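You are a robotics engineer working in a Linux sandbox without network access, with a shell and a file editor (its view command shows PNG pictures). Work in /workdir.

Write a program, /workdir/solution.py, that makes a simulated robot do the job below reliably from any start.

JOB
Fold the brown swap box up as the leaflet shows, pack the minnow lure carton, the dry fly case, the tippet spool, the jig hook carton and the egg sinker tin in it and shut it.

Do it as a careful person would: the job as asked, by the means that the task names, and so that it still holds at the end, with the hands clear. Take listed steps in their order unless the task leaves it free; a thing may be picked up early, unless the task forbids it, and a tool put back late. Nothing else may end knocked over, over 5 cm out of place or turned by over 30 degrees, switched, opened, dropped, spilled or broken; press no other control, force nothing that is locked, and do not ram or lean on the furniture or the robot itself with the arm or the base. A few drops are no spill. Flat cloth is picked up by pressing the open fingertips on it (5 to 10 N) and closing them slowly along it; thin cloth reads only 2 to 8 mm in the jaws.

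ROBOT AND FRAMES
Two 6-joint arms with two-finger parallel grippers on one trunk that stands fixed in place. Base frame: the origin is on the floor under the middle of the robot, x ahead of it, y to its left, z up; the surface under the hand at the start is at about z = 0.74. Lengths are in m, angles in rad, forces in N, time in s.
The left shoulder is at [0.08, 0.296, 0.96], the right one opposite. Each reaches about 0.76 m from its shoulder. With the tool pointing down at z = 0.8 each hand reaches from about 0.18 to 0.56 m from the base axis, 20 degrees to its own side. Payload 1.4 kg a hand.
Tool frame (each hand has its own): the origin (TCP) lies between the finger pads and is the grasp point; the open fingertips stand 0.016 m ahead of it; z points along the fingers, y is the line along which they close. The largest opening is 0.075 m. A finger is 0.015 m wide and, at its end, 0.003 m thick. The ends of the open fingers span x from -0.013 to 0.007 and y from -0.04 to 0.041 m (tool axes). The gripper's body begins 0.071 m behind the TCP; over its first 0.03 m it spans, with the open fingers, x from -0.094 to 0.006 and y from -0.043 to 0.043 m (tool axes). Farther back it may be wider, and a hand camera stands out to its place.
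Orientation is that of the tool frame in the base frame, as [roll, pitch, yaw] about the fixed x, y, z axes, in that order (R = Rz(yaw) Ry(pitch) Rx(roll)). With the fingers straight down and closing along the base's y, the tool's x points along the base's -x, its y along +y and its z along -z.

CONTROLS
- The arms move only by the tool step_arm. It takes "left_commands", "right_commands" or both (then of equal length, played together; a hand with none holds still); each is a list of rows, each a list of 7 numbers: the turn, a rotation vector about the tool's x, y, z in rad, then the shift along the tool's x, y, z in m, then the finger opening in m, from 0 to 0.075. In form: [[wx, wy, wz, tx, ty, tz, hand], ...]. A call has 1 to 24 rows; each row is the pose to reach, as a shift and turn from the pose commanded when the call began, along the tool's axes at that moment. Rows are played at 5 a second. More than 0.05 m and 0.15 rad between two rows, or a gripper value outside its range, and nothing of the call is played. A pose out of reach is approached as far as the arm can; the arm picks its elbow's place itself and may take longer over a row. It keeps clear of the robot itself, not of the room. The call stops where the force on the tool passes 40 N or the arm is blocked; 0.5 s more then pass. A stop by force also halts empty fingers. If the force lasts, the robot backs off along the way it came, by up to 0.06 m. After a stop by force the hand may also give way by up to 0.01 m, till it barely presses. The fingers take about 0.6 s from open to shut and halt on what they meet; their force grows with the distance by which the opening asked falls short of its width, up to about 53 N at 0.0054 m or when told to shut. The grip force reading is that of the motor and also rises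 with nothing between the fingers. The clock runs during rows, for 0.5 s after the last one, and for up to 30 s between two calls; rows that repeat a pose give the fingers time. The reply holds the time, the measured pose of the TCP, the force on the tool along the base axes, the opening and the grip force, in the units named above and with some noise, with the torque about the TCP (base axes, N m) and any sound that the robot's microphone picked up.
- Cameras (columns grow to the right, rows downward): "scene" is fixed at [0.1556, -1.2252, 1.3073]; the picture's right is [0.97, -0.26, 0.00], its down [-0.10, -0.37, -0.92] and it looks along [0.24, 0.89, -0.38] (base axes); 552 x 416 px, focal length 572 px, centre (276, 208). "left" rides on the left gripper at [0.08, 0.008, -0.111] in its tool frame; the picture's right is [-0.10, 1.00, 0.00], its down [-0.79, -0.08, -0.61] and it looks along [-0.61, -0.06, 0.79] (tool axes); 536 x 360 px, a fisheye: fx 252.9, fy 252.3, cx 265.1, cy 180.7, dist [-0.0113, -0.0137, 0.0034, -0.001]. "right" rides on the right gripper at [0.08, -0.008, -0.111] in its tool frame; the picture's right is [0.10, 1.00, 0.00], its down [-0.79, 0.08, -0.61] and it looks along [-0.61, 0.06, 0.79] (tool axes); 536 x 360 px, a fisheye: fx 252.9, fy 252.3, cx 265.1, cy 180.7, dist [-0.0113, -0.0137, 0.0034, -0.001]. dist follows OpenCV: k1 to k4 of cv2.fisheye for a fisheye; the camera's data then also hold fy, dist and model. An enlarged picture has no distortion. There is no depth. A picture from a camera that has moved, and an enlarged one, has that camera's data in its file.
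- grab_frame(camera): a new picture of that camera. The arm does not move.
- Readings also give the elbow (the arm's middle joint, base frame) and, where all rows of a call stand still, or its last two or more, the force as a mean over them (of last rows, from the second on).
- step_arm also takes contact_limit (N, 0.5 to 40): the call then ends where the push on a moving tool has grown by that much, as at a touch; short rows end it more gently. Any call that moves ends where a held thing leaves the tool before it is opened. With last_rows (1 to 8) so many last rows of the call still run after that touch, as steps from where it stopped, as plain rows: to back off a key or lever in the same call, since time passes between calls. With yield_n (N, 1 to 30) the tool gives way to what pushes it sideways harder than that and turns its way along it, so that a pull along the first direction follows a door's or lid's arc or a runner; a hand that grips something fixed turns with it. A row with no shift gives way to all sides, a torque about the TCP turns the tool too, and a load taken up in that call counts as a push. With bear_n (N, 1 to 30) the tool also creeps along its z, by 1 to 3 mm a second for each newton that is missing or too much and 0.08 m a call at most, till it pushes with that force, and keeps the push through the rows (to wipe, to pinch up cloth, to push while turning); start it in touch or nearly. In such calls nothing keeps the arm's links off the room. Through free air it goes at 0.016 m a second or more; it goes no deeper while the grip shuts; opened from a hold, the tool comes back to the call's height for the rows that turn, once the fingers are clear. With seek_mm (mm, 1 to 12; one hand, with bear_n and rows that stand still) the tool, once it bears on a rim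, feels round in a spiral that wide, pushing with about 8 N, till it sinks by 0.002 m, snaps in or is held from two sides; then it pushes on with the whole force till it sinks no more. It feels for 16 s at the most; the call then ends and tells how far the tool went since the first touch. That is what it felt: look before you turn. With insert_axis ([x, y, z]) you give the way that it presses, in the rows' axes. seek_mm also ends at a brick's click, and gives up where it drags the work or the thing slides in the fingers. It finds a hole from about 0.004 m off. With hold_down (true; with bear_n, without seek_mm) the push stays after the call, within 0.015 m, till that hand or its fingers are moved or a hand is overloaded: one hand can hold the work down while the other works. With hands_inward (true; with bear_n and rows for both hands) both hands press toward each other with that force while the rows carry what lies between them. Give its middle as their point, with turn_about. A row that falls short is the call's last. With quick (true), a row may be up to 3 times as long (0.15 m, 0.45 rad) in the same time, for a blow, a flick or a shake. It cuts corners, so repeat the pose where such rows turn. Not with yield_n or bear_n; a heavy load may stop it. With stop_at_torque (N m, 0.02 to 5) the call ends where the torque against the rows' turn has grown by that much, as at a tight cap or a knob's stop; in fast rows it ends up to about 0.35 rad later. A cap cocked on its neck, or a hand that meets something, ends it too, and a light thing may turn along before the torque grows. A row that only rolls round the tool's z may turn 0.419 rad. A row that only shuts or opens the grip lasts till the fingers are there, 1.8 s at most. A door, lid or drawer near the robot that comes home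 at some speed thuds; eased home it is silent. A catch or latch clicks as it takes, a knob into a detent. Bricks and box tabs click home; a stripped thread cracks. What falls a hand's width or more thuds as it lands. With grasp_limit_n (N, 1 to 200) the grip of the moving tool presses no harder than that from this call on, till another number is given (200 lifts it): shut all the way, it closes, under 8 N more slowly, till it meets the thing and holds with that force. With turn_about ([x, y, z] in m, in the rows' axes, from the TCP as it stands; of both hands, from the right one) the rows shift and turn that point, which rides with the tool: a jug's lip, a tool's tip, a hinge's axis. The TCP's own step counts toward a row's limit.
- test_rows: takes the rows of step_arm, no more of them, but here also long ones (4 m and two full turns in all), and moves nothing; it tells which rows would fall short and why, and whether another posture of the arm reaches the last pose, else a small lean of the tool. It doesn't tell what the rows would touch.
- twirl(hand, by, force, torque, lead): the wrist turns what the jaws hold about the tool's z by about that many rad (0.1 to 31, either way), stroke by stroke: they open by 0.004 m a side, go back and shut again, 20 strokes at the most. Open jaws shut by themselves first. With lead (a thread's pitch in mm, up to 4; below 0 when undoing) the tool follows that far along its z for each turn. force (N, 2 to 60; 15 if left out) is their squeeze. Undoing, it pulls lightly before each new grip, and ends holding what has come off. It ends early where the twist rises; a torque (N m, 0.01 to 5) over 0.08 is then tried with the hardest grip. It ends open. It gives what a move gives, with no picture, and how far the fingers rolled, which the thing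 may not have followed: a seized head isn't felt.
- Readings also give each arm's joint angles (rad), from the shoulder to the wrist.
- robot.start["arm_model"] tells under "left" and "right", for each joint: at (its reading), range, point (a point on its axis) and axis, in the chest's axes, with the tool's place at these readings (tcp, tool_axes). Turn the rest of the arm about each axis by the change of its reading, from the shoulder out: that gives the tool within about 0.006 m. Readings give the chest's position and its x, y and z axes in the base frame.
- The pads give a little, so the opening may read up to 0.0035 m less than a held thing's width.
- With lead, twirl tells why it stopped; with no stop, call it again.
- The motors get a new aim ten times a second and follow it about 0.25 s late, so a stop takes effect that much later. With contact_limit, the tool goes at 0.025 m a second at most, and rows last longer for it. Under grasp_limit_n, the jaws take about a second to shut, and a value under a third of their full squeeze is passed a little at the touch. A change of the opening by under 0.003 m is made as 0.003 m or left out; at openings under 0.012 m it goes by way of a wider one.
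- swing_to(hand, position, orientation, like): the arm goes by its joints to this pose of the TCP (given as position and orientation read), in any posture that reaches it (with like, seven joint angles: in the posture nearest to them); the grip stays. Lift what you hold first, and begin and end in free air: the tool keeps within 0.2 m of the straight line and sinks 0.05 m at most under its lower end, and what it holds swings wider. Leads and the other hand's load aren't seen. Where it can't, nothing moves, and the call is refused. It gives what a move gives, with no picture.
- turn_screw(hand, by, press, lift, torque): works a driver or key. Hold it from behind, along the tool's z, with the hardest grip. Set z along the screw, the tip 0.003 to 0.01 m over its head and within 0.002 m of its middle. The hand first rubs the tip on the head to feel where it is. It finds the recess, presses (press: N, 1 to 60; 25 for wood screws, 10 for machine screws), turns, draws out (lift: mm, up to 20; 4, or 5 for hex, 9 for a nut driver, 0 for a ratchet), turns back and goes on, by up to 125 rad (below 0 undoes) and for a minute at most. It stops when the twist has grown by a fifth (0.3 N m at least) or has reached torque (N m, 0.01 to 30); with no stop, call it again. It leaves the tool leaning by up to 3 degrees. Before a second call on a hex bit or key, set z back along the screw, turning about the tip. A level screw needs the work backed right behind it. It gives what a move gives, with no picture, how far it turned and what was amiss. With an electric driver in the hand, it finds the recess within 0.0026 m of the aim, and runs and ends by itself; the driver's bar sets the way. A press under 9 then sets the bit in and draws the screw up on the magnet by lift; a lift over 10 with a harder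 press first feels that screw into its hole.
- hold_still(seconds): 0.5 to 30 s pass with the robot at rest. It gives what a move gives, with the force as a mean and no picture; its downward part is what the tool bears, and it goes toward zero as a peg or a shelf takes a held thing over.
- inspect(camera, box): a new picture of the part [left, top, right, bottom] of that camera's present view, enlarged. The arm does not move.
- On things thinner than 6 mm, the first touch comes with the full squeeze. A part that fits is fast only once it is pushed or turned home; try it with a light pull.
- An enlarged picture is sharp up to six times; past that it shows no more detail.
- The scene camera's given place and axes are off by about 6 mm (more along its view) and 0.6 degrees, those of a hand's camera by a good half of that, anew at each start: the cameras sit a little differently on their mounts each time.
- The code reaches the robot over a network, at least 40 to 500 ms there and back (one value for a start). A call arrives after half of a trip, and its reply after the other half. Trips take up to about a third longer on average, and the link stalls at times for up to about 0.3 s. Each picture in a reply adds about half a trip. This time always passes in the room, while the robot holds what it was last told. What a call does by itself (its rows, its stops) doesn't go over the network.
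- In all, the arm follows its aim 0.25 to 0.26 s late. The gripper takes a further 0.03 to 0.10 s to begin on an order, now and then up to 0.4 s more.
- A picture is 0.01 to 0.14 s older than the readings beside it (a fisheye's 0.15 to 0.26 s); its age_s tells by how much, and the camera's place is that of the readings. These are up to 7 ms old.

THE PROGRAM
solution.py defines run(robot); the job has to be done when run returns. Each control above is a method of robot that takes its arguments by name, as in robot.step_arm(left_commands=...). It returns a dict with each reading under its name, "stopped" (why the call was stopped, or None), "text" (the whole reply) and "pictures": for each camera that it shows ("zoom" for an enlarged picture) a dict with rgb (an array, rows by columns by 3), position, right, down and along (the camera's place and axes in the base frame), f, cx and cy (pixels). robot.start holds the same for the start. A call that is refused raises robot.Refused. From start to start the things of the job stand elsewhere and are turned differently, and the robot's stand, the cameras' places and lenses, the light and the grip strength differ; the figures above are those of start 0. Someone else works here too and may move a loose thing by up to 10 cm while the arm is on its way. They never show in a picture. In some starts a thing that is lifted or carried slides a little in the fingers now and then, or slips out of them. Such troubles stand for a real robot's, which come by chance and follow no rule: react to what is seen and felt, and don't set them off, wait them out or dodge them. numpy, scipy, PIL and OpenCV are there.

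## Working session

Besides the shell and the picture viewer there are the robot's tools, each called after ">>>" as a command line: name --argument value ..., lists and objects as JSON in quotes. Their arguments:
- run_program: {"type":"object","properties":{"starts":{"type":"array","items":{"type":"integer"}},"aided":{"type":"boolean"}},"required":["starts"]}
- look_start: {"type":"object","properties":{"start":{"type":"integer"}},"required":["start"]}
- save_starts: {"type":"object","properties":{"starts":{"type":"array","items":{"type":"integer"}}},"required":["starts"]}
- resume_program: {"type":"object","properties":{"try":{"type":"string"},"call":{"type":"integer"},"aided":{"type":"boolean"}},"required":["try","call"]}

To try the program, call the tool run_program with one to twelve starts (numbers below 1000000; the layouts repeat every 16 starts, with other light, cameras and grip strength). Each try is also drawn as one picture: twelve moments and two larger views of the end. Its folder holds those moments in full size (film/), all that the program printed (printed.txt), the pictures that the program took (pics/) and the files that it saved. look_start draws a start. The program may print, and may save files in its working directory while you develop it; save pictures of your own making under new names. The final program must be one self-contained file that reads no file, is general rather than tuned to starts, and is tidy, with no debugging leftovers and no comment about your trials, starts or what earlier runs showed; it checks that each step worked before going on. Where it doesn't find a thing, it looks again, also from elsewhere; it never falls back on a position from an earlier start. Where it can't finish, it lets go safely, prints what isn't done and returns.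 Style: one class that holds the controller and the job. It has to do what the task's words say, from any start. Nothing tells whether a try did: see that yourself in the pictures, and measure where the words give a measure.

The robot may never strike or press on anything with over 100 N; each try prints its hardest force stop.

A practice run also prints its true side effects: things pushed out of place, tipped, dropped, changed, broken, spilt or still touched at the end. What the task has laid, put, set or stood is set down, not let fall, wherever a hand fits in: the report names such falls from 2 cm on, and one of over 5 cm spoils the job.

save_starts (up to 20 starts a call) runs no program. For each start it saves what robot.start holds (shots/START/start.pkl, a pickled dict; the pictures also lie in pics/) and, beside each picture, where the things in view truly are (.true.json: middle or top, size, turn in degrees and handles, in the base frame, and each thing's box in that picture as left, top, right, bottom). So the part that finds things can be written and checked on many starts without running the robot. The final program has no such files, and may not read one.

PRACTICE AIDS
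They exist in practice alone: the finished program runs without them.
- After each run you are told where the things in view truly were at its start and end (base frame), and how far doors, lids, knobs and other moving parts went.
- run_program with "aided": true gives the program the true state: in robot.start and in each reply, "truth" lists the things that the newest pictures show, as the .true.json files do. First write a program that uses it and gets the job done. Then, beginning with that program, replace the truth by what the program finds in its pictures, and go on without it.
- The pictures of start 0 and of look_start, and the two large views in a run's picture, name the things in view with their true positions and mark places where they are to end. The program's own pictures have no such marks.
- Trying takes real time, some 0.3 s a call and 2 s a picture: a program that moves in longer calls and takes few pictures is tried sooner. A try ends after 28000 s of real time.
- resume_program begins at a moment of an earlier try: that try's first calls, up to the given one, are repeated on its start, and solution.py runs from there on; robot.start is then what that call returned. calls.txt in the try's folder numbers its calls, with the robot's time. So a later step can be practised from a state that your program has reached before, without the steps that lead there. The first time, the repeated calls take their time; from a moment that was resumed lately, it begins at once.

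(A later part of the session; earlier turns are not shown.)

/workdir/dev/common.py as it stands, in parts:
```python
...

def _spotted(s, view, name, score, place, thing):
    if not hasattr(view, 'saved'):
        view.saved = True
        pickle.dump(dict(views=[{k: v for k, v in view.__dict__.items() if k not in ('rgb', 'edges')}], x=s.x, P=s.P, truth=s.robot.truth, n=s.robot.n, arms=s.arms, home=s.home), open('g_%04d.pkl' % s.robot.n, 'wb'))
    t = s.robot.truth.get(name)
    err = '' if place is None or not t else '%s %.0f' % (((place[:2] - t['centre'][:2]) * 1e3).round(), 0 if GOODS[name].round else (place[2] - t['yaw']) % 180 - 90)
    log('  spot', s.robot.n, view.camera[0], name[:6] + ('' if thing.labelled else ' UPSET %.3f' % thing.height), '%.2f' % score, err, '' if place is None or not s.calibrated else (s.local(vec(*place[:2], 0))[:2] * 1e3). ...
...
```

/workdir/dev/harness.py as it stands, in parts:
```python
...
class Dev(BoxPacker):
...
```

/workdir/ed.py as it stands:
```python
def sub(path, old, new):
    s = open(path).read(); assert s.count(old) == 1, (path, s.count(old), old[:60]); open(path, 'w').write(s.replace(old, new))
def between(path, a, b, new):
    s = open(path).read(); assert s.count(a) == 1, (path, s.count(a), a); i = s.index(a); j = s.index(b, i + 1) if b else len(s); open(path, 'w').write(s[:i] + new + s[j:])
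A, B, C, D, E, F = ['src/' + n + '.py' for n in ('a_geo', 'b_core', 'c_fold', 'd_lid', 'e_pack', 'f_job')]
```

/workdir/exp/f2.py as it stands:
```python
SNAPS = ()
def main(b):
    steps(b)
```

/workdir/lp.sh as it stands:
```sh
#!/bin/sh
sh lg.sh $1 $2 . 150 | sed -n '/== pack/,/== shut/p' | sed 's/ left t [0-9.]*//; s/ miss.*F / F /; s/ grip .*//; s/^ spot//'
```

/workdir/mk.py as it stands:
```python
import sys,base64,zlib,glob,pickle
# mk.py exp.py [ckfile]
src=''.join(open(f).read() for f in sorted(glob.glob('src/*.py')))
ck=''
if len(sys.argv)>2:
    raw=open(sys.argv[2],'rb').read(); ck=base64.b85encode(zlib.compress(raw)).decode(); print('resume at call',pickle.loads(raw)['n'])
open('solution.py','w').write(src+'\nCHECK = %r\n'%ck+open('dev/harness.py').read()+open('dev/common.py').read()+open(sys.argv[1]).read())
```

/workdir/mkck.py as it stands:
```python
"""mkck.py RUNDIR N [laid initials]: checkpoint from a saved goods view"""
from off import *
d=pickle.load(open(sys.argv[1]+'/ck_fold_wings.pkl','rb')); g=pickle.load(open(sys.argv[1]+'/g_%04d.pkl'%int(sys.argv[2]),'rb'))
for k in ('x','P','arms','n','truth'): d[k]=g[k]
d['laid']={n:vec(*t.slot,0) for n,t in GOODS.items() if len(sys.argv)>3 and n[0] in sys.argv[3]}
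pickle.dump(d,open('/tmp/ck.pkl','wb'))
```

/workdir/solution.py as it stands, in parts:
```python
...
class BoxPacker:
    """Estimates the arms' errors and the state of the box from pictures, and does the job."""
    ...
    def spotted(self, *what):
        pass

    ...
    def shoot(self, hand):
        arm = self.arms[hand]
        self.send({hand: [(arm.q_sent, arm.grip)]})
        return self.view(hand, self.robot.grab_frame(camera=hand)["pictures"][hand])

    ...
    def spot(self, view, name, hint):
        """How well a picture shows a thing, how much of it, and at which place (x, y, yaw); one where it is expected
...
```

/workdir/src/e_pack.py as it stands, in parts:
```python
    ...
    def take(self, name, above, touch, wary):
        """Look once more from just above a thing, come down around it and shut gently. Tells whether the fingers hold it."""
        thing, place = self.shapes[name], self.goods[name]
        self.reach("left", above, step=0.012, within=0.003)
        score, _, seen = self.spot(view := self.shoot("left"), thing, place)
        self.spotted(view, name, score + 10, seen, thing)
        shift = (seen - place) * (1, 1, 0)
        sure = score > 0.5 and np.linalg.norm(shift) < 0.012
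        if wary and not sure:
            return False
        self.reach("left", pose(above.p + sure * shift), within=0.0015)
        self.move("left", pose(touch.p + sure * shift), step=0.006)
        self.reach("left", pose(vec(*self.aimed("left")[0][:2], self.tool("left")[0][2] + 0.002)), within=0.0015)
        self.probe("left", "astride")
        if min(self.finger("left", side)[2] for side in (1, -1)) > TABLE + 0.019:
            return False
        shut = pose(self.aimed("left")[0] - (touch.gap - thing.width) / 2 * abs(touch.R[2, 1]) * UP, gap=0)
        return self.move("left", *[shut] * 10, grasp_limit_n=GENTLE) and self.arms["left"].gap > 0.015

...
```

```bash
cd /workdir && cat > /tmp/e.py <<'E'
from ed import *
sub(E,'sure = score > 0.55 and','sure = score > 0.5 and')
E
PYTHONPATH=. python3 /tmp/e.py; sed -n '1,19p;68,400p' src/c_fold.py
```

```text
    # ------------------------------------------------------------------ holding and shifting

    def crease(self, name, along=0.0, **angles):
        """A point on a crease, its axis, and where its panel points when flat and when folded square;
        the other creases stand as they are, or at the angles given."""
        panel = PANELS[name]
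        R, t = panel_frames([math.radians(angles.get(key, self.angle(key))) for key in NAMES])[panel.parent]
        point, R = self.world(R @ (panel.pivot + along * np.abs(panel.axis)) + t, R)
        axis, up = R @ panel.axis, R[:, 2]
        crease = SimpleNamespace(point=point, axis=axis, out=np.cross(up, axis), up=up)
        crease.radial = lambda angle: cos(angle) * crease.out + sin(angle) * up
        crease.onward = lambda angle: cos(angle) * up - sin(angle) * crease.out
        return crease

    def facing(self, R):
        """Tool axes of the box frame in the base frame."""
        return self.box_frame()[1] @ R

    def drag(self, low, high):
        """Slide the blank, with two fingertips on its base, to within some distances from the robot, unless it is there."""
        goal = vec((low + high) / 2, self.home[1] - 0.003, self.x[2])
        for attempt in range(6):
            if low < self.x[0] < high and abs(self.x[1] - goal[1]) < 0.015 and abs(self.x[5]) < 0.09 + 0.03 * attempt:
                return
            self.withdraw("left")
            if self.arms["right"].wrench.any():
                self.lift_off("right")
            self.press("right", (0, -0.02, 0.002), [lean(0, tilt) for tilt in (5, 20, 35)], 12, 0.07)
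            here, yaw = self.x[:3].copy(), math.degrees(self.x[5])
            push, count = 5 * unit(goal - here) - 12 * UP, 2 + int(max(np.linalg.norm(goal - here) / 0.02, abs(yaw) / 5))
            self.follow("right", [self.carried("right", here + (goal - here) * t, rz(yaw * (1 - t)), push)
                                  for t in (*np.linspace(0, 1, count)[1:], 1)], 16, UP)
            self.placed(*(here + self.tool("right")[0] - self.world((0, -0.02, 0)))[:2], yaw / 3)
            self.move("right", pose(self.tool("right")[0]))
            self.lift_off("right")
            self.look("right")
        raise Failed("the blank does not slide")

    def grip_paths(self, spots, turns):
        for spot, R in itertools.product(spots, turns):
            yield [pose(self.world(spot) + rise * UP, self.facing(R), 0.034, -push * UP)
                   for rise, push in ((0.075, 0), (0.035, 0), (0, 0), (0, 18))]

    def grip(self, hand, paths, least):
        """Take an upright wall between the fingers and pin the box down with it."""
        for _ in range(3):
            poses = self.approach(hand, paths)
            self.move(hand, *poses[:2])
            self.reach(hand, poses[2], step=0.01, within=0.002)
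            self.move(hand, pose(gap=0), pose(), pose())
            if self.arms[hand].gap > least:
                self.move(hand, pose(force=-18 * UP))
                return
            self.lift_off(hand, 0.034)
        raise Failed("the %s hand gets no hold on the box" % hand)

    def limits(self, yaw):
        """How far toward the leaflet (x) and toward the goods and their board (y) the box may stand at a yaw."""
        (x, y, z), (x0, y0, _) = (self.local(self.card_points()) @ rz(yaw).T).T, self.home
        edges = [self.goods[name][1] - thing.length / 2 if name in self.goods else y0 + 0.19 for name, thing in GOODS.items()]
        edge = min([edge for edge in edges if edge > y0 + 0.17], default=np.inf)
        return vec(x0 + 0.175 - (x - 0.6 * z).max(), min(edge - 0.015 - max(0.115, y[z < 0.035].max()), y0 + 0.19 - y[z < 0.012].max()))

    def arrange(self, hand, yaws, **work):
        """Slide the tray, by the wall that a hand grips, to where the paths that are to follow have room to spare, at one
        of some yaws (the first is preferred), and pin it down again. Tells how much there is to spare."""
        arm, state, (x0, y0) = self.arms[hand], self.x.copy(), self.home[:2]
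        here, q = vec(*state[:2], math.degrees(state[5])), arm.q
        usual, near = vec(0.41, min(y0 + 0.05, -0.1), yaws[0]), x0 - (0.115 if hand == "left" else 0.088)
        places = {(min(max(x, near), far), front - y, yaw) for yaw, (far, front) in zip(yaws, map(self.limits, yaws))
                  for x in (0.335, 0.36, 0.385, 0.41, 0.435, 0.46) for y in (0, 0.025, 0.05, 0.08, 0.11) if far > near}
        costs = sorted((np.linalg.norm((place - usual) * (0.05, 0.05, 0.0002)), place) for place in places)
        if min(yaws) - 5 < here[2] < max(yaws) + 5 and here[0] > near - 0.006 and here[1] < self.limits(here[2])[1] + 0.005:
            costs.insert(0, (0, tuple(here)))
        best = (-np.inf, here)
        for cost, (x, y, yaw) in costs:
            if best[0] > 0.015 - cost:
                break
            held = self.carried(hand, vec(x, y, state[2]), rz(yaw))
            spare = self.best_fit(hand, [[held]])[0]
            arm.q, self.x[[0, 1, 5]] = self.solve(hand, held.p, held.R)[0], (x, y, math.radians(yaw))
            for worker, paths in work.items():
                if spare - cost > best[0]:
                    spare = min(spare, self.best_fit(worker, paths(), 0.015)[0])
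            arm.q, self.x = q, state.copy()
            if spare - cost > best[0]:
                best = min(spare, 0.0151) - cost, vec(x, y, yaw)
        self.remark("arrange", round(best[0], 3), best[1].round(3))
        if np.abs(best[1] - here).max() > 1e-6:
            way = [self.carried(hand, vec(x, y, state[2]), rz(yaw)) for x, y, yaw in np.linspace(here, best[1], 5)]
            self.move(hand, *way, pose(force=-18 * UP), step=0.008)
            self.placed(*best[1])
        return best[0]

    # ------------------------------------------------------------------ sides and ears

    def pinch(self, name, harder):
        """Raise a side a stage farther off the table: one finger stands on the base, the other grips the side's edge
        against it, and the hand rolls about the first."""
        inset, length, start = 0.026, 0.043, max(0.0, self.angle(name))
        dip, end, rest, squeeze = (-3.5, 26, 10, 17) if start < 4 else (-3, 44, 22, 14)

        def path(outer, along, weight, slant):
            def straddle(span, roll, force, gap=None, rise=0.0):
                R, push = axes(-crease.onward(roll), outer * crease.radial(roll)), -force * (UP + slant * crease.out)
                return pose(crease.point - inset * crease.out + rise * UP, R, gap or span, push, at=(0, -outer * span / 2, 0))

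            crease, span, bite = self.crease(name, along), inset + length * cos(start), length * sin(start)
            wide = min(OPEN, span + 0.008)
            poses = [straddle(wide, 0, 0, rise=0.045), straddle(wide, 0, 0, rise=0.012 + bite), straddle(wide, dip, 0, rise=0.008),
                     straddle(wide, dip, 1), straddle(wide, dip, weight), straddle(span, dip, weight, span - 0.025)]
            for angle in np.linspace(start, end, 9)[1:]:
                x, z = inset + length * cos(angle), length * sin(angle) - CARD
                span = math.sqrt(x * x + z * z - bite * bite)
                roll = math.degrees(math.atan2(z, x) - math.atan2(bite, span))
                poses.append(straddle(span, roll, weight, span - 0.025))
            return poses + [straddle(wide, 0.3 * roll, weight / 2), straddle(wide, 0, 0, rise=0.002), straddle(wide, 0, 0, rise=0.055)]

        first, raised = 1 if name == "sideF" else -1, False
        poses = self.approach("right", lambda: (path(outer, along, *load) for load in ((27, 0), (24, 0.12), (21, 0.21))
                                                for along in (-0.055, -0.03) for outer in (first, -first)))
        self.reach("right", *poses[1:3], step=0.01)
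        self.move("right", poses[3], poses[3], step=0.003)
        if self.move("right", poses[4], step=0.003) and self.move("right", *[poses[5]] * 6, step=0.003, grasp_limit_n=squeeze + harder):
            self.move("right", *poses[6:-3], step=0.003)
            self.probe("right", "pinch")
            raised = self.arms["right"].gap > poses[-4].gap + 0.012
            self.dwell(8 if raised else 0.5)
            self.move("right", *poses[-3:-1], step=0.004)
        self.move("right", poses[-1], grasp_limit_n=200)
        self.look("right", **{name: (0, rest if raised else start + 2, 34)})
        return raised

    def lift_side(self, name):
        """Pinch a side up till a finger gets under it, squeezing harder where it slips."""
        slips = 0
        for _ in range(8):
            if self.angle(name) > 15:
                return
            self.withdraw("left")
            slips += not self.pinch(name, 2.5 * min(slips, 2))
        raise Failed("a side does not come off the table")

    def touch(self, crease, R, angle, force=0.0, bite=0.011):
        """The pose in which the shut fingers bear on a side's outer face at an angle, pushing it on."""
        radial, onward = crease.radial(angle), crease.onward(angle)
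        finger = R[:, 2] - crease.axis * (R[:, 2] @ crease.axis)
        share, finger = np.linalg.norm(finger), unit(finger)
        face, shape = np.cross(crease.axis, -finger), fingertip(bite) @ R.T
        if finger @ onward > 0:
            tip = crease.point + (0.043 - bite) * radial - (CARD / 2 + (shape[:4] @ onward).max()) * onward
            return pose(tip, R, 0, force * onward)
        tip = crease.point + 0.043 * radial - CARD / 2 * onward + bite * share * finger - (shape[4:] @ face).max() * face
        tip[2] = max(tip[2], self.x[2] + 0.004)
        push = unit(onward + 2 * face)
        return pose(tip, R, 0, force * push / max(0.45, push @ onward))

    def side_turns(self, hand, crease):
        """Tool axes that lay the back of a finger against a side, leaning away from the other hand, best first."""
        way = -1 if hand == "left" else 1
        for heading, tilt, roll, sway in ((90, 30, 90, 15), (90, 30, 90, 5), (75, 30, 75, 5), (75, 30, 75, -5), (75, 42, 75, 0),
                                          (60, 30, 60, -5), (72, 45, 0, 0), (64, 52, 0, 0), (55, 52, 0, 0)):
            yield rot(crease.axis * -math.radians(sway)) @ self.facing(lean(way * heading, tilt, way * roll))

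    def overfold(self, name):
        """Push a side that stands off the table far past square, and keep it there till the crease has set."""
        def paths():
            crease, start = self.crease(name, -0.055), self.angle(name)
            for R in self.side_turns("right", crease):
                outside, done = self.touch(crease, R, start).p + 0.008 * crease.out, self.touch(crease, R, 70)
                yield [*[pose(outside + rise * UP, R, 0) for rise in (0.05, 0.01, 0)], self.touch(crease, R, start, 1),
                       *[self.touch(crease, R, angle, np.interp(angle - start, (0, 20), (1.5, 6)), np.interp(angle, (70, 130), (0.014, 0.008)))
                         for angle in np.arange(start + 4, 136, 7)], self.touch(crease, R, 146, 14, 0.008),
                       self.touch(crease, R, 130, 2, 0.008), self.touch(crease, R, 100), done, pose(done.p + 0.05 * UP)]

        poses = self.approach("right", paths)
        self.move("right", *poses[:2])
        self.reach("right", poses[2], step=0.005, within=0.002)
        self.move("right", poses[3], step=0.003)
        if self.follow("right", poses[4:-5], 13, lost=0.025):
            self.move("right", poses[-5], step=0.003)
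            self.dwell(20)
            self.probe("right", "overfold")
            self.move("right", *poses[-4:], step=0.008)
            for ear in ("fear", "bear"):
                self.expect(ear + name[-1], -6, 3)
            self.look("right", **{name: (15, 85, 92)})
        else:
            self.probe("right", "half")
            self.move("right", pose(self.tool("right")[0]), step=0.005)
            self.lift_off("right")
            self.look("right", **{name: (0, self.angle(name), 90)})

    def square_side(self, hand, name, along):
        """Nudge a side that has sagged outward upright again."""
        def paths():
            crease, start = self.crease(name, along), min(self.angle(name), 85) - 15
            for R in self.side_turns(hand, crease):
                poses = [self.touch(crease, R, angle, force) for angle, force in ((start, 0), (85, 1), (96, 2), (start, 0))]
                above = pose(poses[0].p + 0.05 * UP, R, 0)
                yield [above, *poses, above]

        self.move(hand, *self.approach(hand, paths), step=0.007)
        self.expect(name, 86, 3)
        self.look(hand)

    def stand_blank(self, side):
        """Slide the blank to where the hands have room at its far side, clear of the leaflet, or at its near side."""
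        x0, y0, _ = self.home
        far = max(x0 - 0.09, min(0.41 + 0.25 * min(0, y0 + 0.19), x0 + 0.025))
        self.drag(*((max(far - 0.03, x0 - 0.11), far) if side == "F" else (0.388, min(0.415, x0 + 0.055))))

    def fold_sides(self):
        self.calibrate("right")
        if np.linalg.norm(self.x[:3] - self.home) < 0.03 and "left" not in self.calibrated:
            self.home = self.x[:3].copy()
        if self.home[0] > 0.43 and self.angle("sideN") < 15:
            self.drag(self.home[0] - 0.025, self.home[0] + 0.015)
            self.lift_side("sideN")
        self.stand_blank("F")
        self.calibrate("left")
        self.locate(*GOODS)
        for k in "FN":
            for attempt in range(5):
                if self.angle("side" + k) > (78 if attempt else 70):
                    break
                self.stand_blank(k)
                self.lift_side("side" + k)
                self.hold("left")
                self.overfold("side" + k)
            else:
                raise Failed("a side does not stay up")

    def fold_ear(self, hand, name):
        """Swing an ear in with the shut fingers, and past square so that it stays."""
        def path(heading, tilt, roll, sway):
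            crease = self.crease(name, -0.005 * np.sign(PANELS[name].pivot[0]))
            inward, start = unit(crease.up * (1, 1, 0)), min(self.angle(name), 60) - 18

            def against(angle, force=0.0, off=0.0, rise=0.0):
                radial, onward = crease.radial(angle), crease.onward(angle)
                R = rot(np.cross(inward, UP) * math.radians(sway) * cos(angle)) @ self.facing(lean(heading, tilt, roll))
                shape = fingertip(0.023 / -R[2, 2]) @ R.T
                weights = np.exp((shape @ onward - (shape @ onward).max()) / 0.003)
                radius = np.interp(angle, (50, 115), (0.044, 0.031)) - weights @ shape @ radial / weights.sum()
                tip = crease.point + radius * radial + rise * UP - (CARD / 2 + off + (shape @ onward).max()) * onward
                return pose(tip, R, 0, force * onward)

            return [*[against(start, 0, 0.008, rise) for rise in (0.06, 0.02, 0)],
                    *[against(angle, 1.2) for angle in np.linspace(start, 152 + 2 * attempt, 13)],
                    *[against(angle) for angle in (118, 94, 70)], against(70, rise=0.07)]

        way, side = -1 if hand == "left" else 1, "side" + name[-1]
        turns = [(85, 30, 85, 12), (80, 30, 80, 6), (75, 35, 75, 0), (65, 35, 65, 0)]
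        turns += [(55, 30, 55, 0)] if side == "sideN" else [(75, 35, 0, 0), (72, 45, 0, 0), (66, 52, 0, 0), (55, 52, 0, 0)]
        for attempt in range(5):
            if self.angle(name) > (88 if name.startswith("bear") else 81) - 2 * attempt:
                return
            self.stand_blank(name[-1])
            self.hold(OTHER[hand])
            poses = self.approach(hand, lambda: (path(way * heading, tilt, way * roll, sway) for heading, tilt, roll, sway in turns))
            self.move(hand, *poses[:2])
            self.move(hand, *poses[2:-4], step=0.006)
            self.dwell(20)
            self.probe(hand, "ear")
            self.move(hand, *poses[-4:], step=0.01)
            self.expect(side, self.angle(side) - 3, 4)
            self.look(hand, **{name: (-20, 89, 100)})
        raise Failed("an ear does not stay in")

    def fold_ears(self):
        for hand, name in (("right", "bearN"), ("right", "bearF"), ("left", "fearF")):
            self.fold_ear(hand, name)
        self.hold("right")
        self.square_side("left", "sideF", 0.05)
        self.fold_ear("left", "fearN")

    # ------------------------------------------------------------------ the front wall

    def on_panel(self, name, point, **angles):
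        """Where a point of the flat blank comes to lie, and its panel's normal, if some creases had other angles."""
        R, t = panel_frames([math.radians(angles.get(key, self.angle(key))) for key in NAMES])[name]
        point, R = self.world(R @ point + t, R)
        return point, R[:, 2]

    def grip_side(self):
        self.withdraw("left")
        self.lift_off("right", 0.034)
        self.grip("right", lambda: self.grip_paths([(-0.1015, -0.025, 0.0135)], [lean(90, tilt, 90) for tilt in (36, 30, 20, 10)]), 0.001)
        self.expect("sideN", 90, 1)

    def under_front(self, R, angle, radius, force=0.0, ahead=0.0):
        """The pose in which the shut fingers lift the front wall from outside."""
        crease = self.crease("front")
        tip = crease.point + radius * crease.radial(angle) - 0.002 * crease.onward(angle) + ahead * crease.out
        return pose(tip, R, 0, force * crease.onward(angle))

    def lifting_paths(self):
        """Ways to get a finger under the front wall and swing it up."""
        span = 0.075 if self.angle("top") + self.angle("inner") < 45 else 0.038
        for pitch in (0, 10, 20, 30):
            R = self.facing(rx(-40) @ ry(-pitch) @ DOWN)
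            yield [self.under_front(R, 38, 0.155), self.under_front(R, 19, 0.124), self.under_front(R, 18, span - 0.005),
                   *[self.under_front(R, angle, min(span, np.interp(angle, (18, 60), (0.075, 0.05))), 0.5 + angle / 40) for angle in range(25, 96, 10)],
                   self.under_front(R, 60, 0.06), self.under_front(R, 60, 0.07, ahead=0.05)]

    def raise_front(self):
        """Lift the blank by its near side, get a finger under the front wall and raise it."""
        poses = self.approach("left", self.lifting_paths)
        spot, R = self.aimed("right")
        self.move("left", *poses[:2])
        self.move("right", pose(), pose(spot + 0.04 * UP, rot(self.crease("front").axis * 0.12) @ R), step=0.01)
        self.move("left", poses[2], step=0.01)
        self.probe("left", "under")
        self.move("right", pose(spot, R), pose(force=-20 * UP), step=0.008)
        self.move("left", *poses[3:-2], step=0.005)
        self.probe("left", "upright")
        self.move("left", *poses[-2:], step=0.012)
        self.relax(2, "top", "inner")
        self.look("left", front=(0, 44, 60))

    def roll_paths(self):
        """Ways to stand the front wall up and turn its upper part over the ears, between the fingers."""
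        def over(bend):
            top = np.interp(bend, (0, 20, 105, 150, 180), (0, 10, 95, 97, 80))
            tip, normal = self.on_panel("inner", vec(0, np.interp(bend, (50, 100), (0.157, 0.16)), 0), front=90, top=top, inner=bend - top)
            tilt, ahead = np.interp(bend, (0, 70, 90, 130, 170), (40, 35, 28, 18, 0)), self.box_frame()[1][:, 1]
            gap = np.interp(bend, (15, 60), (0, 1)) * (np.interp(bend, (60, 80), (0.094, 0.083)) - self.local(tip)[1]) / cos(tilt)
            force = np.interp(bend, (0, 30), (2, 6)) * normal if bend < 65 else \
                -np.interp(bend, (100, 120, 150), (6, 7, 3)) * UP - np.interp(bend, (60, 80, 120, 150), (0, 4, 4, 1)) * ahead
            return pose(tip, self.facing(rx(-tilt) @ ry(-pitch) @ DOWN), gap, force, finger=-1)

        def sprung(angle, back=0.0, force=0.0):
            held, turn = over(bent), rot(crease.axis * math.radians(angle - 90))
            tip = crease.point + turn @ (held.p - back * held.R[:, 2] - crease.point)
            return pose(tip, turn @ held.R, held.gap + 0.012 * (force == 0), force * crease.onward(angle), finger=-1)

        crease, start = self.crease("front"), min(self.angle("front"), 80)
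        bent = np.clip(self.angle("top") + self.angle("inner") - 25, 60, 110)
        for pitch in (0, 10, 20, 30, 38):
            R = self.facing(rx(-40) @ ry(-pitch) @ DOWN)
            if self.angle("top") + self.angle("inner") < 55:
                bends, poses = range(0, 141, 10), [self.under_front(R, start, 0.075, ahead=0.045)]
                poses += [self.under_front(R, angle, radius, force) for angle, radius, force in (
                    (start, 0.06, 0), (start / 2 + 45, 0.052, 1.5), (95, 0.05, 2.9), (86, 0.05, 0.5), (86, 0.074, 0.5))]
            else:
                bends, poses = np.maximum(range(0, 141, 10), bent), [sprung(start, 0.06), sprung(start)]
                poses += [sprung(angle, force=5) for angle in np.linspace(start, 90, 4)]
            yield [*poses, *map(over, bends), *[pose(self.world((0, 0.078, 0.004)), self.facing(rx(tilt) @ ry(-pitch) @ DOWN), 0.01) for tilt in (0, 6)]]

    def roll_front(self):
```

```bash
cd /workdir && sed -n '400,500p' src/c_fold.py; python3 rc.py 058 36 328 354 left | sed 's/ dq \[[^]]*\]//; s/ yz [-0-9.]*//' | tr -s ' '
```

```text
    def roll_front(self):
        poses = self.approach("left", self.roll_paths)
        self.move("left", *poses[:6], step=0.006)
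        self.follow("left", poses[6:13])
        self.follow("left", poses[13:-2], limit=14, guided=self.box_frame()[1][:, 1])
        return poses[-2].R

    def lock_front(self, R):
        """Slide the fingers down both walls to the base, squeeze the walls together there and rock the hand,
        which works the inner one down, till its tabs click."""
        across, foot, gap = self.box_frame()[1][:, 0], self.world((0, 0.083, 0.004)), 0.029
        for tilt in (3, 6, 6, 8, 4, 8, 6, 8, 4, 8, 6, 8):
            self.move("left", pose(gap=gap), *[pose(foot, R, gap, -13 * UP, finger=1)] * 3, step=0.008)
            self.probe("left", "down")
            spot = self.world((0, 0.078, 0.004))
            self.move("left", *[pose(spot, R, 0, -8 * UP)] * 4, *[pose(spot, rot(across * math.radians(tilt)) @ R, 0, -8 * UP)] * 3)
            self.probe("left", "squeeze")
            if self.clicked or self.arms["left"].gap < 0.005:
                break
            gap = 0.018 if self.arms["left"].gap < 0.012 else 0.029
        self.move("left", pose(R=R))
        self.lift_off("left", 0.03)

    def fold_front(self):
        self.clicked = self.clicked and self.angle("front") > 30
        for attempt in range(6):
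            if self.clicked:
                break
            if self.arms["right"].gap < 0.001 or not self.arms["right"].wrench.any():
                self.grip_side()
            paths = self.lifting_paths if self.angle("front") < 30 else self.roll_paths
            if self.best_fit("left", paths())[0] < 0 or self.x[0] < self.home[0] - 0.094:
                self.withdraw("left")
                self.arrange("right", YAWS, left=paths)
            if self.angle("sideF") < 79:
                self.square_side("left", "sideF", 0.02)
            if self.angle("front") < 30:
                self.raise_front()
                continue
            self.lock_front(self.roll_front())
            if not self.clicked:
                self.expect("top", 52, 1)
                self.relax(5, "sideF")
                self.look("left", front=(10, 55, 92), inner=(-50, 65, 130))
        if not self.clicked:
            raise Failed("the front wall does not lock")
        for name, angle in dict(front=90, top=81, inner=98, fearF=90, fearN=90, sideF=89.5, sideN=89.5).items():
            self.expect(name, angle, 0.5)
        self.withdraw("right")
        self.press("left", (0, 0.078, 0.045), [lean(-45, tilt, -80) for tilt in (10, 25, 40)], 22)
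        self.lift_off("left")
328 tip [410. -75.7 46.7] cmd- [-16. 15. -34.] z [ 0.17 -0.57 -0.8 ] F [-2.7 3.8 5.6] ff [-0. -2. -6.] gap 0.0462
329 tip [410.7 -80.3 41.4] cmd- [-16. 6. -26.] z [ 0.17 -0.53 -0.83] F [-3.1 6.7 3.9] ff [ 0.1 -4. -6.3] gap 0.0413
330 tip [409.8 -81.2 35.5] cmd- [-14. 4. -23.] z [ 0.17 -0.48 -0.86] F [-3.8 6.2 5.2] ff [ 0. -4. -6.2] gap 0.0413
331 tip [410. -81.9 33.6] cmd- [-14. 2. -25.] z [ 0.17 -0.44 -0.88] F [-3. 6.7 6.2] ff [ 0. -4. -6.] gap 0.0413
332 tip [410.2 -81.4 32.2] cmd- [-14. 4. -31.] z [ 0.17 -0.4 -0.9 ] F [-3.4 6.2 7.7] ff [ 0.1 -4. -6.7] gap 0.0386
333 tip [411.3 -80. 32.7] cmd- [-16. 6. -39.] z [ 0.16 -0.38 -0.91] F [ 0.5 -0.8 1.1] ff [ 0.3 -4. -8. ] gap 0.0365
334 tip [411.3 -80. 32.7] cmd- [-16. 6. -39.] z [ 0.16 -0.38 -0.91] F [ 3.5 -1.9 0.7] ff [ 0.3 -4. -8. ] gap 0.0362
335 tip [410.6 -80.3 32.2] cmd- [-0. -0. 0.] z [ 0.16 -0.37 -0.91] F [0.2 0.4 1.5] ff [0. 0. 0.] gap 0.0362
336 tip [410.9 -80.6 32.3] cmd- [-0. 0. -0.] z [ 0.16 -0.38 -0.91] F [0.2 0.1 1.3] ff [0. 0. 0.] gap 0.0362
337 tip [411.6 -78.4 32. ] cmd- [-13. 6. -37.] z [ 0.16 -0.33 -0.93] F [ 0.8 -0.9 0.7] ff [ 0.3 -3. -6.6] gap 0.0319
338 tip [412. -78.1 32. ] cmd- [-14. 5. -37.] z [ 0.16 -0.33 -0.93] F [0.6 0.3 1.1] ff [ 0.3 -3. -6.6] gap 0.0319
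339 tip [411.2 -78.5 31.5] cmd- [0. 0. 0.] z [ 0.16 -0.33 -0.93] F [1. 0.1 0.7] ff [0. 0. 0.] gap 0.0319
340 tip [411.2 -78.5 31.5] cmd- [0. 0. 0.] z [ 0.16 -0.33 -0.93] F [1.1 0.6 2.2] ff [0. 0. 0.] gap 0.0319
341 tip [412.7 -77.7 32.3] cmd- [-11. 6. -35.] z [ 0.17 -0.25 -0.95] F [ 2.1 -0.4 0.3] ff [ 0.3 -2. -5.3] gap 0.0286
342 tip [412.7 -77.7 32.3] cmd- [-11. 6. -35.] z [ 0.17 -0.25 -0.95] F [-0.4 0.3 0.2] ff [ 0.3 -2. -5.3] gap 0.0286
343 tip [411.9 -78.1 31.9] cmd- [0. 0. 0.] z [ 0.17 -0.25 -0.95] F [ 0.1 -0.1 -0.3] ff [0. 0. 0.] gap 0.0286
344 tip [412.6 -77.5 31.9] cmd- [-0. -0. 0.] z [ 0.17 -0.25 -0.95] F [ 0.5 0.9 -0.3] ff [0. 0. 0.] gap 0.0284
345 tip [411.8 -77.5 3.9] cmd- [-24. 22. -51.] z [ 0.16 -0.04 -0.99] F [-0.5 0.5 2. ] ff [ 0. 0. -13.] gap 0.0278
346 tip [411.6 -77.3 4.1] cmd- [-23. 22. -51.] z [ 0.16 -0.03 -0.99] F [ 1.1 -1. 1.4] ff [ 0. 0. -13.] gap 0.0278
347 tip [411. -78. 3.8] cmd- [ 0. 0. -0.] z [ 0.16 -0.03 -0.99] F [-0.2 -0.5 1.3] ff [0. 0. 0.] gap 0.0278
348 tip [411.3 -78.3 3.8] cmd- [-0. 0. -0.] z [ 0.17 -0.03 -0.99] F [-0.1 -0.5 -0.1] ff [0. 0. 0.] gap 0.0278
349 tip [410.2 -68.1 3. ] cmd- [-13. 15. -32.] z [ 0.16 0.03 -0.99] F [-3.3 6.8 9.4] ff [ 0. 0. -8.] gap 0.0086
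350 tip [410.1 -64.7 3.1] cmd- [-18. 14. -41.] z [ 0.17 0.01 -0.99] F [ 2.1 -2. 11.1] ff [ 0. 0. -13.] gap 0.0186
351 tip [411. -67.6 3.5] cmd- [-13. 12. -33.] z [ 0.15 0.07 -0.99] F [-2.7 7.7 9.1] ff [ 0. 0. -8.] gap 0.0092
352 tip [409.6 -65.7 2.8] cmd- [-17. 15. -40.] z [ 0.16 0.01 -0.99] F [ 4.4 -4.8 11.8] ff [ 0. 0. -13.] gap 0.0181
353 tip [410.1 -68.5 3.2] cmd- [-12. 13. -32.] z [ 0.15 0.07 -0.99] F [-3.2 8.2 8.8] ff [ 0. 0. -8.] gap 0.0092
354 tip [411.7 -68.1 4.5] cmd- [1. 1. 3.] z [ 0.17 -0.01 -0.98] F [ 0.6 -2.4 -0.6] ff [0. 0. 0.] gap 0.0084
```

```bash
cd /workdir && sed -n 80,81p dev/harness.py; cat > /tmp/e.py <<'E'
from ed import *
sub(E,'''self.spot(view := self.shoot("left"), thing, place)
        self.spotted(view, name''','''self.spot(self.shoot("left"), thing, place)
        self.spotted(None, name''')
sub('dev/common.py','''def _spotted(s, view, name, score, place, thing):
''','''LASTV = [None]
def _shoot(s, hand):
    LASTV[0] = BoxPacker.shoot(s, hand); return LASTV[0]
Dev.shoot = _shoot
def _spotted(s, view, name, score, place, thing):
    view = view or LASTV[0]
''')
E
PYTHONPATH=. python3 /tmp/e.py; cat > mkclean.py <<'E'
"""the final file: the sources without the development hooks"""
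import glob, re, sys
s = ''.join(open(f).read() for f in sorted(glob.glob('src/*.py')))
s = re.sub(r'    def (note|trace|spotted|probe|remark)\(.*\n        pass\n\n', '', s)
s = re.sub(r'(?m)^ +self\.(note|trace|spotted|probe|remark)\(.*\n', '', s)
compile(s, 'solution.py', 'exec')
open(sys.argv[1] if len(sys.argv) > 1 else 'solution.py', 'w').write(s)
print(s.count('\n'), 'lines, longest', max(map(len, s.split('\n'))))
E
python3 mkclean.py /tmp/clean.py; python3 -m pyflakes /tmp/clean.py 2>&1 | head; python3 - <<'E'
import ast,re
s=open('/tmp/clean.py').read(); t=ast.parse(s)
names=[n.name for n in ast.walk(t) if isinstance(n,ast.FunctionDef)]+[x.id for n in t.body if isinstance(n,ast.Assign) for g in n.targets for x in ast.walk(g) if isinstance(x,ast.Name)]
print('unused:',[n for n in names if len(re.findall(r'\b%s\b'%n,s))<2])
for f in ast.walk(t):
    if isinstance(f,ast.FunctionDef):
        st={x.id for x in ast.walk(f) if isinstance(x,ast.Name) and isinstance(x.ctx,ast.Store)}|{a.arg for a in f.args.args}
        ld={x.id for x in ast.walk(f) if isinstance(x,ast.Name) and isinstance(x.ctx,ast.Load)}
        if st-ld-{'_'}: print(f.name,st-ld-{'_'})
E
python3 mk.py exp/f2.py; rm -rf bak/src_062; cp -r src bak/src_062
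```

```text
    def view(s, camera, pic):
        v = BoxPacker.view(s, camera, pic); v.x0 = s.x.copy(); return v
2142 lines, longest 153
python3.13: No module named pyflakes
unused: ['run', '__init__']
route {'self'}
unhidden {'self'}
normals {'self'}
steepest {'self'}
in_sight {'self'}
fold_front {'attempt'}
look_again {'hand'}
```

>>> run_program --starts '[48,49,50,51,52,53,54,56,57,58,61,62]' --aided true

```text
start 48: the program ran to its end; ended at 1275 s after 692 calls; force stops 0; side effects: none; picture: runs/062_start48/film.png
truly, at the start (base frame, m): brown swap box middle [0.45, -0.14, 0.741], turned -180.0 degrees; minnow lure carton middle [0.56, 0.167, 0.76], turned -90.0 degrees; brown swap box inside top [0.45, -0.142, 0.743], turned -180.0 degrees; dry fly case middle [0.475, 0.208, 0.757], turned -90.0 degrees; tippet spool middle [0.34, 0.192, 0.757], turned 95.0 degrees; jig hook carton middle [0.474, 0.116, 0.757], turned -90.0 degrees; egg sinker tin middle [0.4, 0.103, 0.758], turned 77.0 degrees; brown swap box right side middle [0.327, -0.14, 0.741], turned to 0.0 degrees (shut 90.0, open 0.0); brown swap box right front ear middle [0.327, -0.035, 0.741], turned to -0.0 degrees (shut 90.0, open 0.0); brown swap box right back ear middle [0.327, -0.243, 0.741], turned to 0.0 degrees (shut 90.0, open 0.0); swap goods board middle [0.455, 0.168, 0.744], turned -90.0 degrees; brown swap box front wall middle [0.45, -0.037, 0.741], turned to -0.0 degrees (shut 90.0, open 0.0); brown swap box wall top middle [0.45, -0.012, 0.741], turned to -0.0 degrees (shut 90.0, open 0.0); brown swap box inner wall middle [0.45, 0.012, 0.741], turned to 0.0 degrees (shut 90.0, open 0.0); brown swap box back wall middle [0.45, -0.244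, 0.741], turned to -0.0 degrees (shut 90.0, open 0.0); brown swap box right lid wing middle [0.337, -0.344, 0.741], turned to 0.0 degrees (shut 90.0, open 0.0)
truly, at the end (base frame, m): brown swap box middle [0.417, -0.09, 0.741], turned -180.0 degrees; brown swap box inside top [0.417, -0.091, 0.743], turned -180.0 degrees; brown swap box right back ear middle [0.34, -0.168, 0.763], turned to 89.3 degrees (shut 90.0, open 0.0); swap goods board middle [0.455, 0.168, 0.744], turned -90.0 degrees; brown swap box back wall middle [0.418, -0.172, 0.763], turned to 87.0 degrees (shut 90.0, open 0.0); brown swap box right lid wing middle [0.32, -0.094, 0.768], turned to 87.4 degrees (shut 90.0, open 0.0); brown swap box lid middle [0.417, -0.097, 0.784], turned to 93.0 degrees (shut 90.0, open 0.0); brown swap box right side middle [0.316, -0.09, 0.763], turned to 89.6 degrees (shut 90.0, open 0.0)
truly, parts that move: brown swap box right side turns from 90 (shut) to 0 (open) degrees: 0 at the start, 0 to 141.4 on the way, 89.6 at the end; brown swap box right front ear turns from 90 (shut) to 0 (open) degrees: -0 at the start, -14.7 to 154.5 on the way, 89.5 at the end; brown swap box right back ear turns from 90 (shut) to 0 (open) degrees: 0 at the start, -14.7 to 152.3 on the way, 89.3 at the end; brown swap box front wall turns from 90 (shut) to 0 (open) degrees: -0 at the start, -1 to 90.9 on the way, 89.4 at the end; brown swap box wall top turns from 90 (shut) to 0 (open) degrees: -0 at the start, -0 to 97 on the way, 82.6 at the end; brown swap box inner wall turns from 90 (shut) to 0 (open) degrees: 0 at the start, 0 to 106.6 on the way, 96.4 at the end; brown swap box back wall turns from 90 (shut) to 0 (open) degrees: -0 at the start, -0 to 90.6 on the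 way, 87 at the end; brown swap box right lid wing turns from 90 (shut) to 0 (open) degrees: 0 at the start, -0.3 to 146.8 on the way, 87.4 at the end

start 49: the program ran to its end; ended at 2037 s after 1074 calls; force stops 1, the hardest at 40 N; side effects: none; picture: runs/062_start49/film.png
truly, at the start (base frame, m): brown swap box middle [0.5, -0.24, 0.741], turned -180.0 degrees; minnow lure carton middle [0.605, 0.08, 0.76], turned -90.0 degrees; brown swap box inside top [0.5, -0.242, 0.743], turned -180.0 degrees; dry fly case middle [0.52, 0.12, 0.757], turned -90.0 degrees; tippet spool middle [0.373, 0.18, 0.756], turned 121.0 degrees; jig hook carton middle [0.52, 0.028, 0.757], turned -90.0 degrees; egg sinker tin middle [0.409, 0.077, 0.758], turned -174.0 degrees; brown swap box right front ear middle [0.377, -0.135, 0.741], turned to -0.0 degrees (shut 90.0, open 0.0); brown swap box right side middle [0.377, -0.24, 0.741], turned to 0.0 degrees (shut 90.0, open 0.0); brown swap box front wall middle [0.5, -0.137, 0.741], turned to -0.0 degrees (shut 90.0, open 0.0); brown swap box wall top middle [0.5, -0.112, 0.741], turned to -0.0 degrees (shut 90.0, open 0.0); brown swap box inner wall middle [0.5, -0.088, 0.741], turned to 0.0 degrees (shut 90.0, open 0.0); brown swap box right back ear middle [0.377, -0.343, 0.741], turned to 0.0 degrees (shut 90.0, open 0.0); swap goods board middle [0.5, 0.08, 0.744], turned -90.0 degrees; brown swap box back wall middle [0.5, -0.344, 0.741], turned to -0.0 degrees (shut 90.0, open 0.0); brown swap box left front ear middle [0.623, -0.135, 0.741], turned to -0.0 degrees (shut 90.0, open 0.0)
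truly, at the end (base frame, m): brown swap box middle [0.4, -0.162, 0.741], turned 174.0 degrees; brown swap box inside top [0.4, -0.164, 0.743], turned 174.0 degrees; brown swap box right back ear middle [0.315, -0.232, 0.763], turned to 89.4 degrees (shut 90.0, open 0.0); brown swap box back wall middle [0.391, -0.245, 0.763], turned to 87.0 degrees (shut 90.0, open 0.0); brown swap box lid middle [0.4, -0.17, 0.785], turned to 92.8 degrees (shut 90.0, open 0.0); brown swap box right lid wing middle [0.303, -0.156, 0.768], turned to 87.9 degrees (shut 90.0, open 0.0); brown swap box right side middle [0.3, -0.151, 0.763], turned to 90.5 degrees (shut 90.0, open 0.0); brown swap box left side middle [0.502, -0.174, 0.763], turned to 89.1 degrees (shut 90.0, open 0.0); brown swap box wall top middle [0.409, -0.084, 0.785], turned to 81.9 degrees (shut 90.0, open 0.0); brown swap box lid flap middle [0.408, -0.093, 0.768], turned to 86.6 degrees (shut 90.0, open 0.0); brown swap box inner wall middle [0.409, -0.088, 0.764], turned to 97.1 degrees (shut 90.0, open 0.0); brown swap box right front ear middle [0.335, -0.076, 0.763], turned to 89.6 degrees (shut 90.0, open 0.0); brown swap box front wall middle [0.409, -0.081, 0.763], turned to 89.4 degrees (shut 90.0, open 0.0)
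truly, parts that move: brown swap box right front ear turns from 90 (shut) to 0 (open) degrees: -0 at the start, -9.4 to 153.3 on the way, 89.6 at the end; brown swap box right side turns from 90 (shut) to 0 (open) degrees: 0 at the start, 0 to 138.8 on the way, 90.5 at the end; brown swap box front wall turns from 90 (shut) to 0 (open) degrees: -0 at the start, -1.4 to 90.9 on the way, 89.4 at the end; brown swap box wall top turns from 90 (shut) to 0 (open) degrees: -0 at the start, -0.2 to 98.2 on the way, 81.9 at the end; brown swap box inner wall turns from 90 (shut) to 0 (open) degrees: 0 at the start, 0 to 107.9 on the way, 97.1 at the end; brown swap box right back ear turns from 90 (shut) to 0 (open) degrees: 0 at the start, -9.4 to 154.7 on the way, 89.4 at the end; brown swap box back wall turns from 90 (shut) to 0 (open) degrees: -0 at the start, -0.1 to 90.7 on the way, 87 at the end; brown swap box left front ear turns from 90 (shut) to 0 (open) degrees: -0 at the start, -21.8 to 154.8 on the way, 89.5 at the end

start 50: the program ran to its end; ended at 1391 s after 764 calls; force stops 1, the hardest at 40 N; side effects: none; picture: runs/062_start50/film.png
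truly, at the start (base frame, m): brown swap box middle [0.35, -0.09, 0.741], turned -180.0 degrees; minnow lure carton middle [0.469, 0.232, 0.76], turned -86.0 degrees; brown swap box inside top [0.35, -0.092, 0.743], turned -180.0 degrees; dry fly case middle [0.382, 0.267, 0.757], turned -86.0 degrees; tippet spool middle [0.298, 0.292, 0.757], turned 106.0 degrees; jig hook carton middle [0.388, 0.175, 0.757], turned -86.0 degrees; egg sinker tin middle [0.462, 0.125, 0.755], turned -76.0 degrees; brown swap box right front ear middle [0.227, 0.015, 0.741], turned to -0.0 degrees (shut 90.0, open 0.0); brown swap box right side middle [0.227, -0.09, 0.741], turned to 0.0 degrees (shut 90.0, open 0.0); brown swap box front wall middle [0.35, 0.013, 0.741], turned to -0.0 degrees (shut 90.0, open 0.0); brown swap box wall top middle [0.35, 0.038, 0.741], turned to -0.0 degrees (shut 90.0, open 0.0); brown swap box inner wall middle [0.35, 0.062, 0.741], turned to 0.0 degrees (shut 90.0, open 0.0); swap goods board middle [0.364, 0.225, 0.744], turned -86.0 degrees; brown swap box right back ear middle [0.227, -0.193, 0.741], turned to 0.0 degrees (shut 90.0, open 0.0); brown swap box back wall middle [0.35, -0.194, 0.741], turned to -0.0 degrees (shut 90.0, open 0.0); brown swap box left front ear middle [0.473, 0.015, 0.741], turned to -0.0 degrees (shut 90.0, open 0.0)
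truly, at the end (base frame, m): brown swap box middle [0.408, -0.109, 0.741], turned 178.0 degrees; brown swap box inside top [0.408, -0.111, 0.743], turned 178.0 degrees; swap goods board middle [0.364, 0.225, 0.744], turned -86.0 degrees; brown swap box right back ear middle [0.329, -0.185, 0.763], turned to 89.4 degrees (shut 90.0, open 0.0); brown swap box back wall middle [0.405, -0.192, 0.763], turned to 87.0 degrees (shut 90.0, open 0.0); brown swap box right lid wing middle [0.31, -0.11, 0.768], turned to 87.6 degrees (shut 90.0, open 0.0); brown swap box lid middle [0.408, -0.116, 0.785], turned to 92.9 degrees (shut 90.0, open 0.0); brown swap box right side middle [0.307, -0.106, 0.763], turned to 90.4 degrees (shut 90.0, open 0.0)
truly, parts that move: brown swap box right front ear turns from 90 (shut) to 0 (open) degrees: -0 at the start, -8.9 to 157 on the way, 89.6 at the end; brown swap box right side turns from 90 (shut) to 0 (open) degrees: 0 at the start, 0 to 138.6 on the way, 90.4 at the end; brown swap box front wall turns from 90 (shut) to 0 (open) degrees: -0 at the start, -0.8 to 91 on the way, 89.3 at the end; brown swap box wall top turns from 90 (shut) to 0 (open) degrees: -0 at the start, -0 to 97.4 on the way, 84.1 at the end; brown swap box inner wall turns from 90 (shut) to 0 (open) degrees: 0 at the start, 0 to 108.8 on the way, 94.9 at the end; brown swap box right back ear turns from 90 (shut) to 0 (open) degrees: 0 at the start, -8.9 to 151.6 on the way, 89.4 at the end; brown swap box back wall turns from 90 (shut) to 0 (open) degrees: -0 at the start, -0.2 to 90.6 on the way, 87 at the end; brown swap box left front ear turns from 90 (shut) to 0 (open) degrees: -0 at the start, -19.9 to 152.1 on the way, 89.5 at the end

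start 51: the program ran to its end; ended at 1296 s after 734 calls; force stops 0; side effects: none; picture: runs/062_start51/film.png
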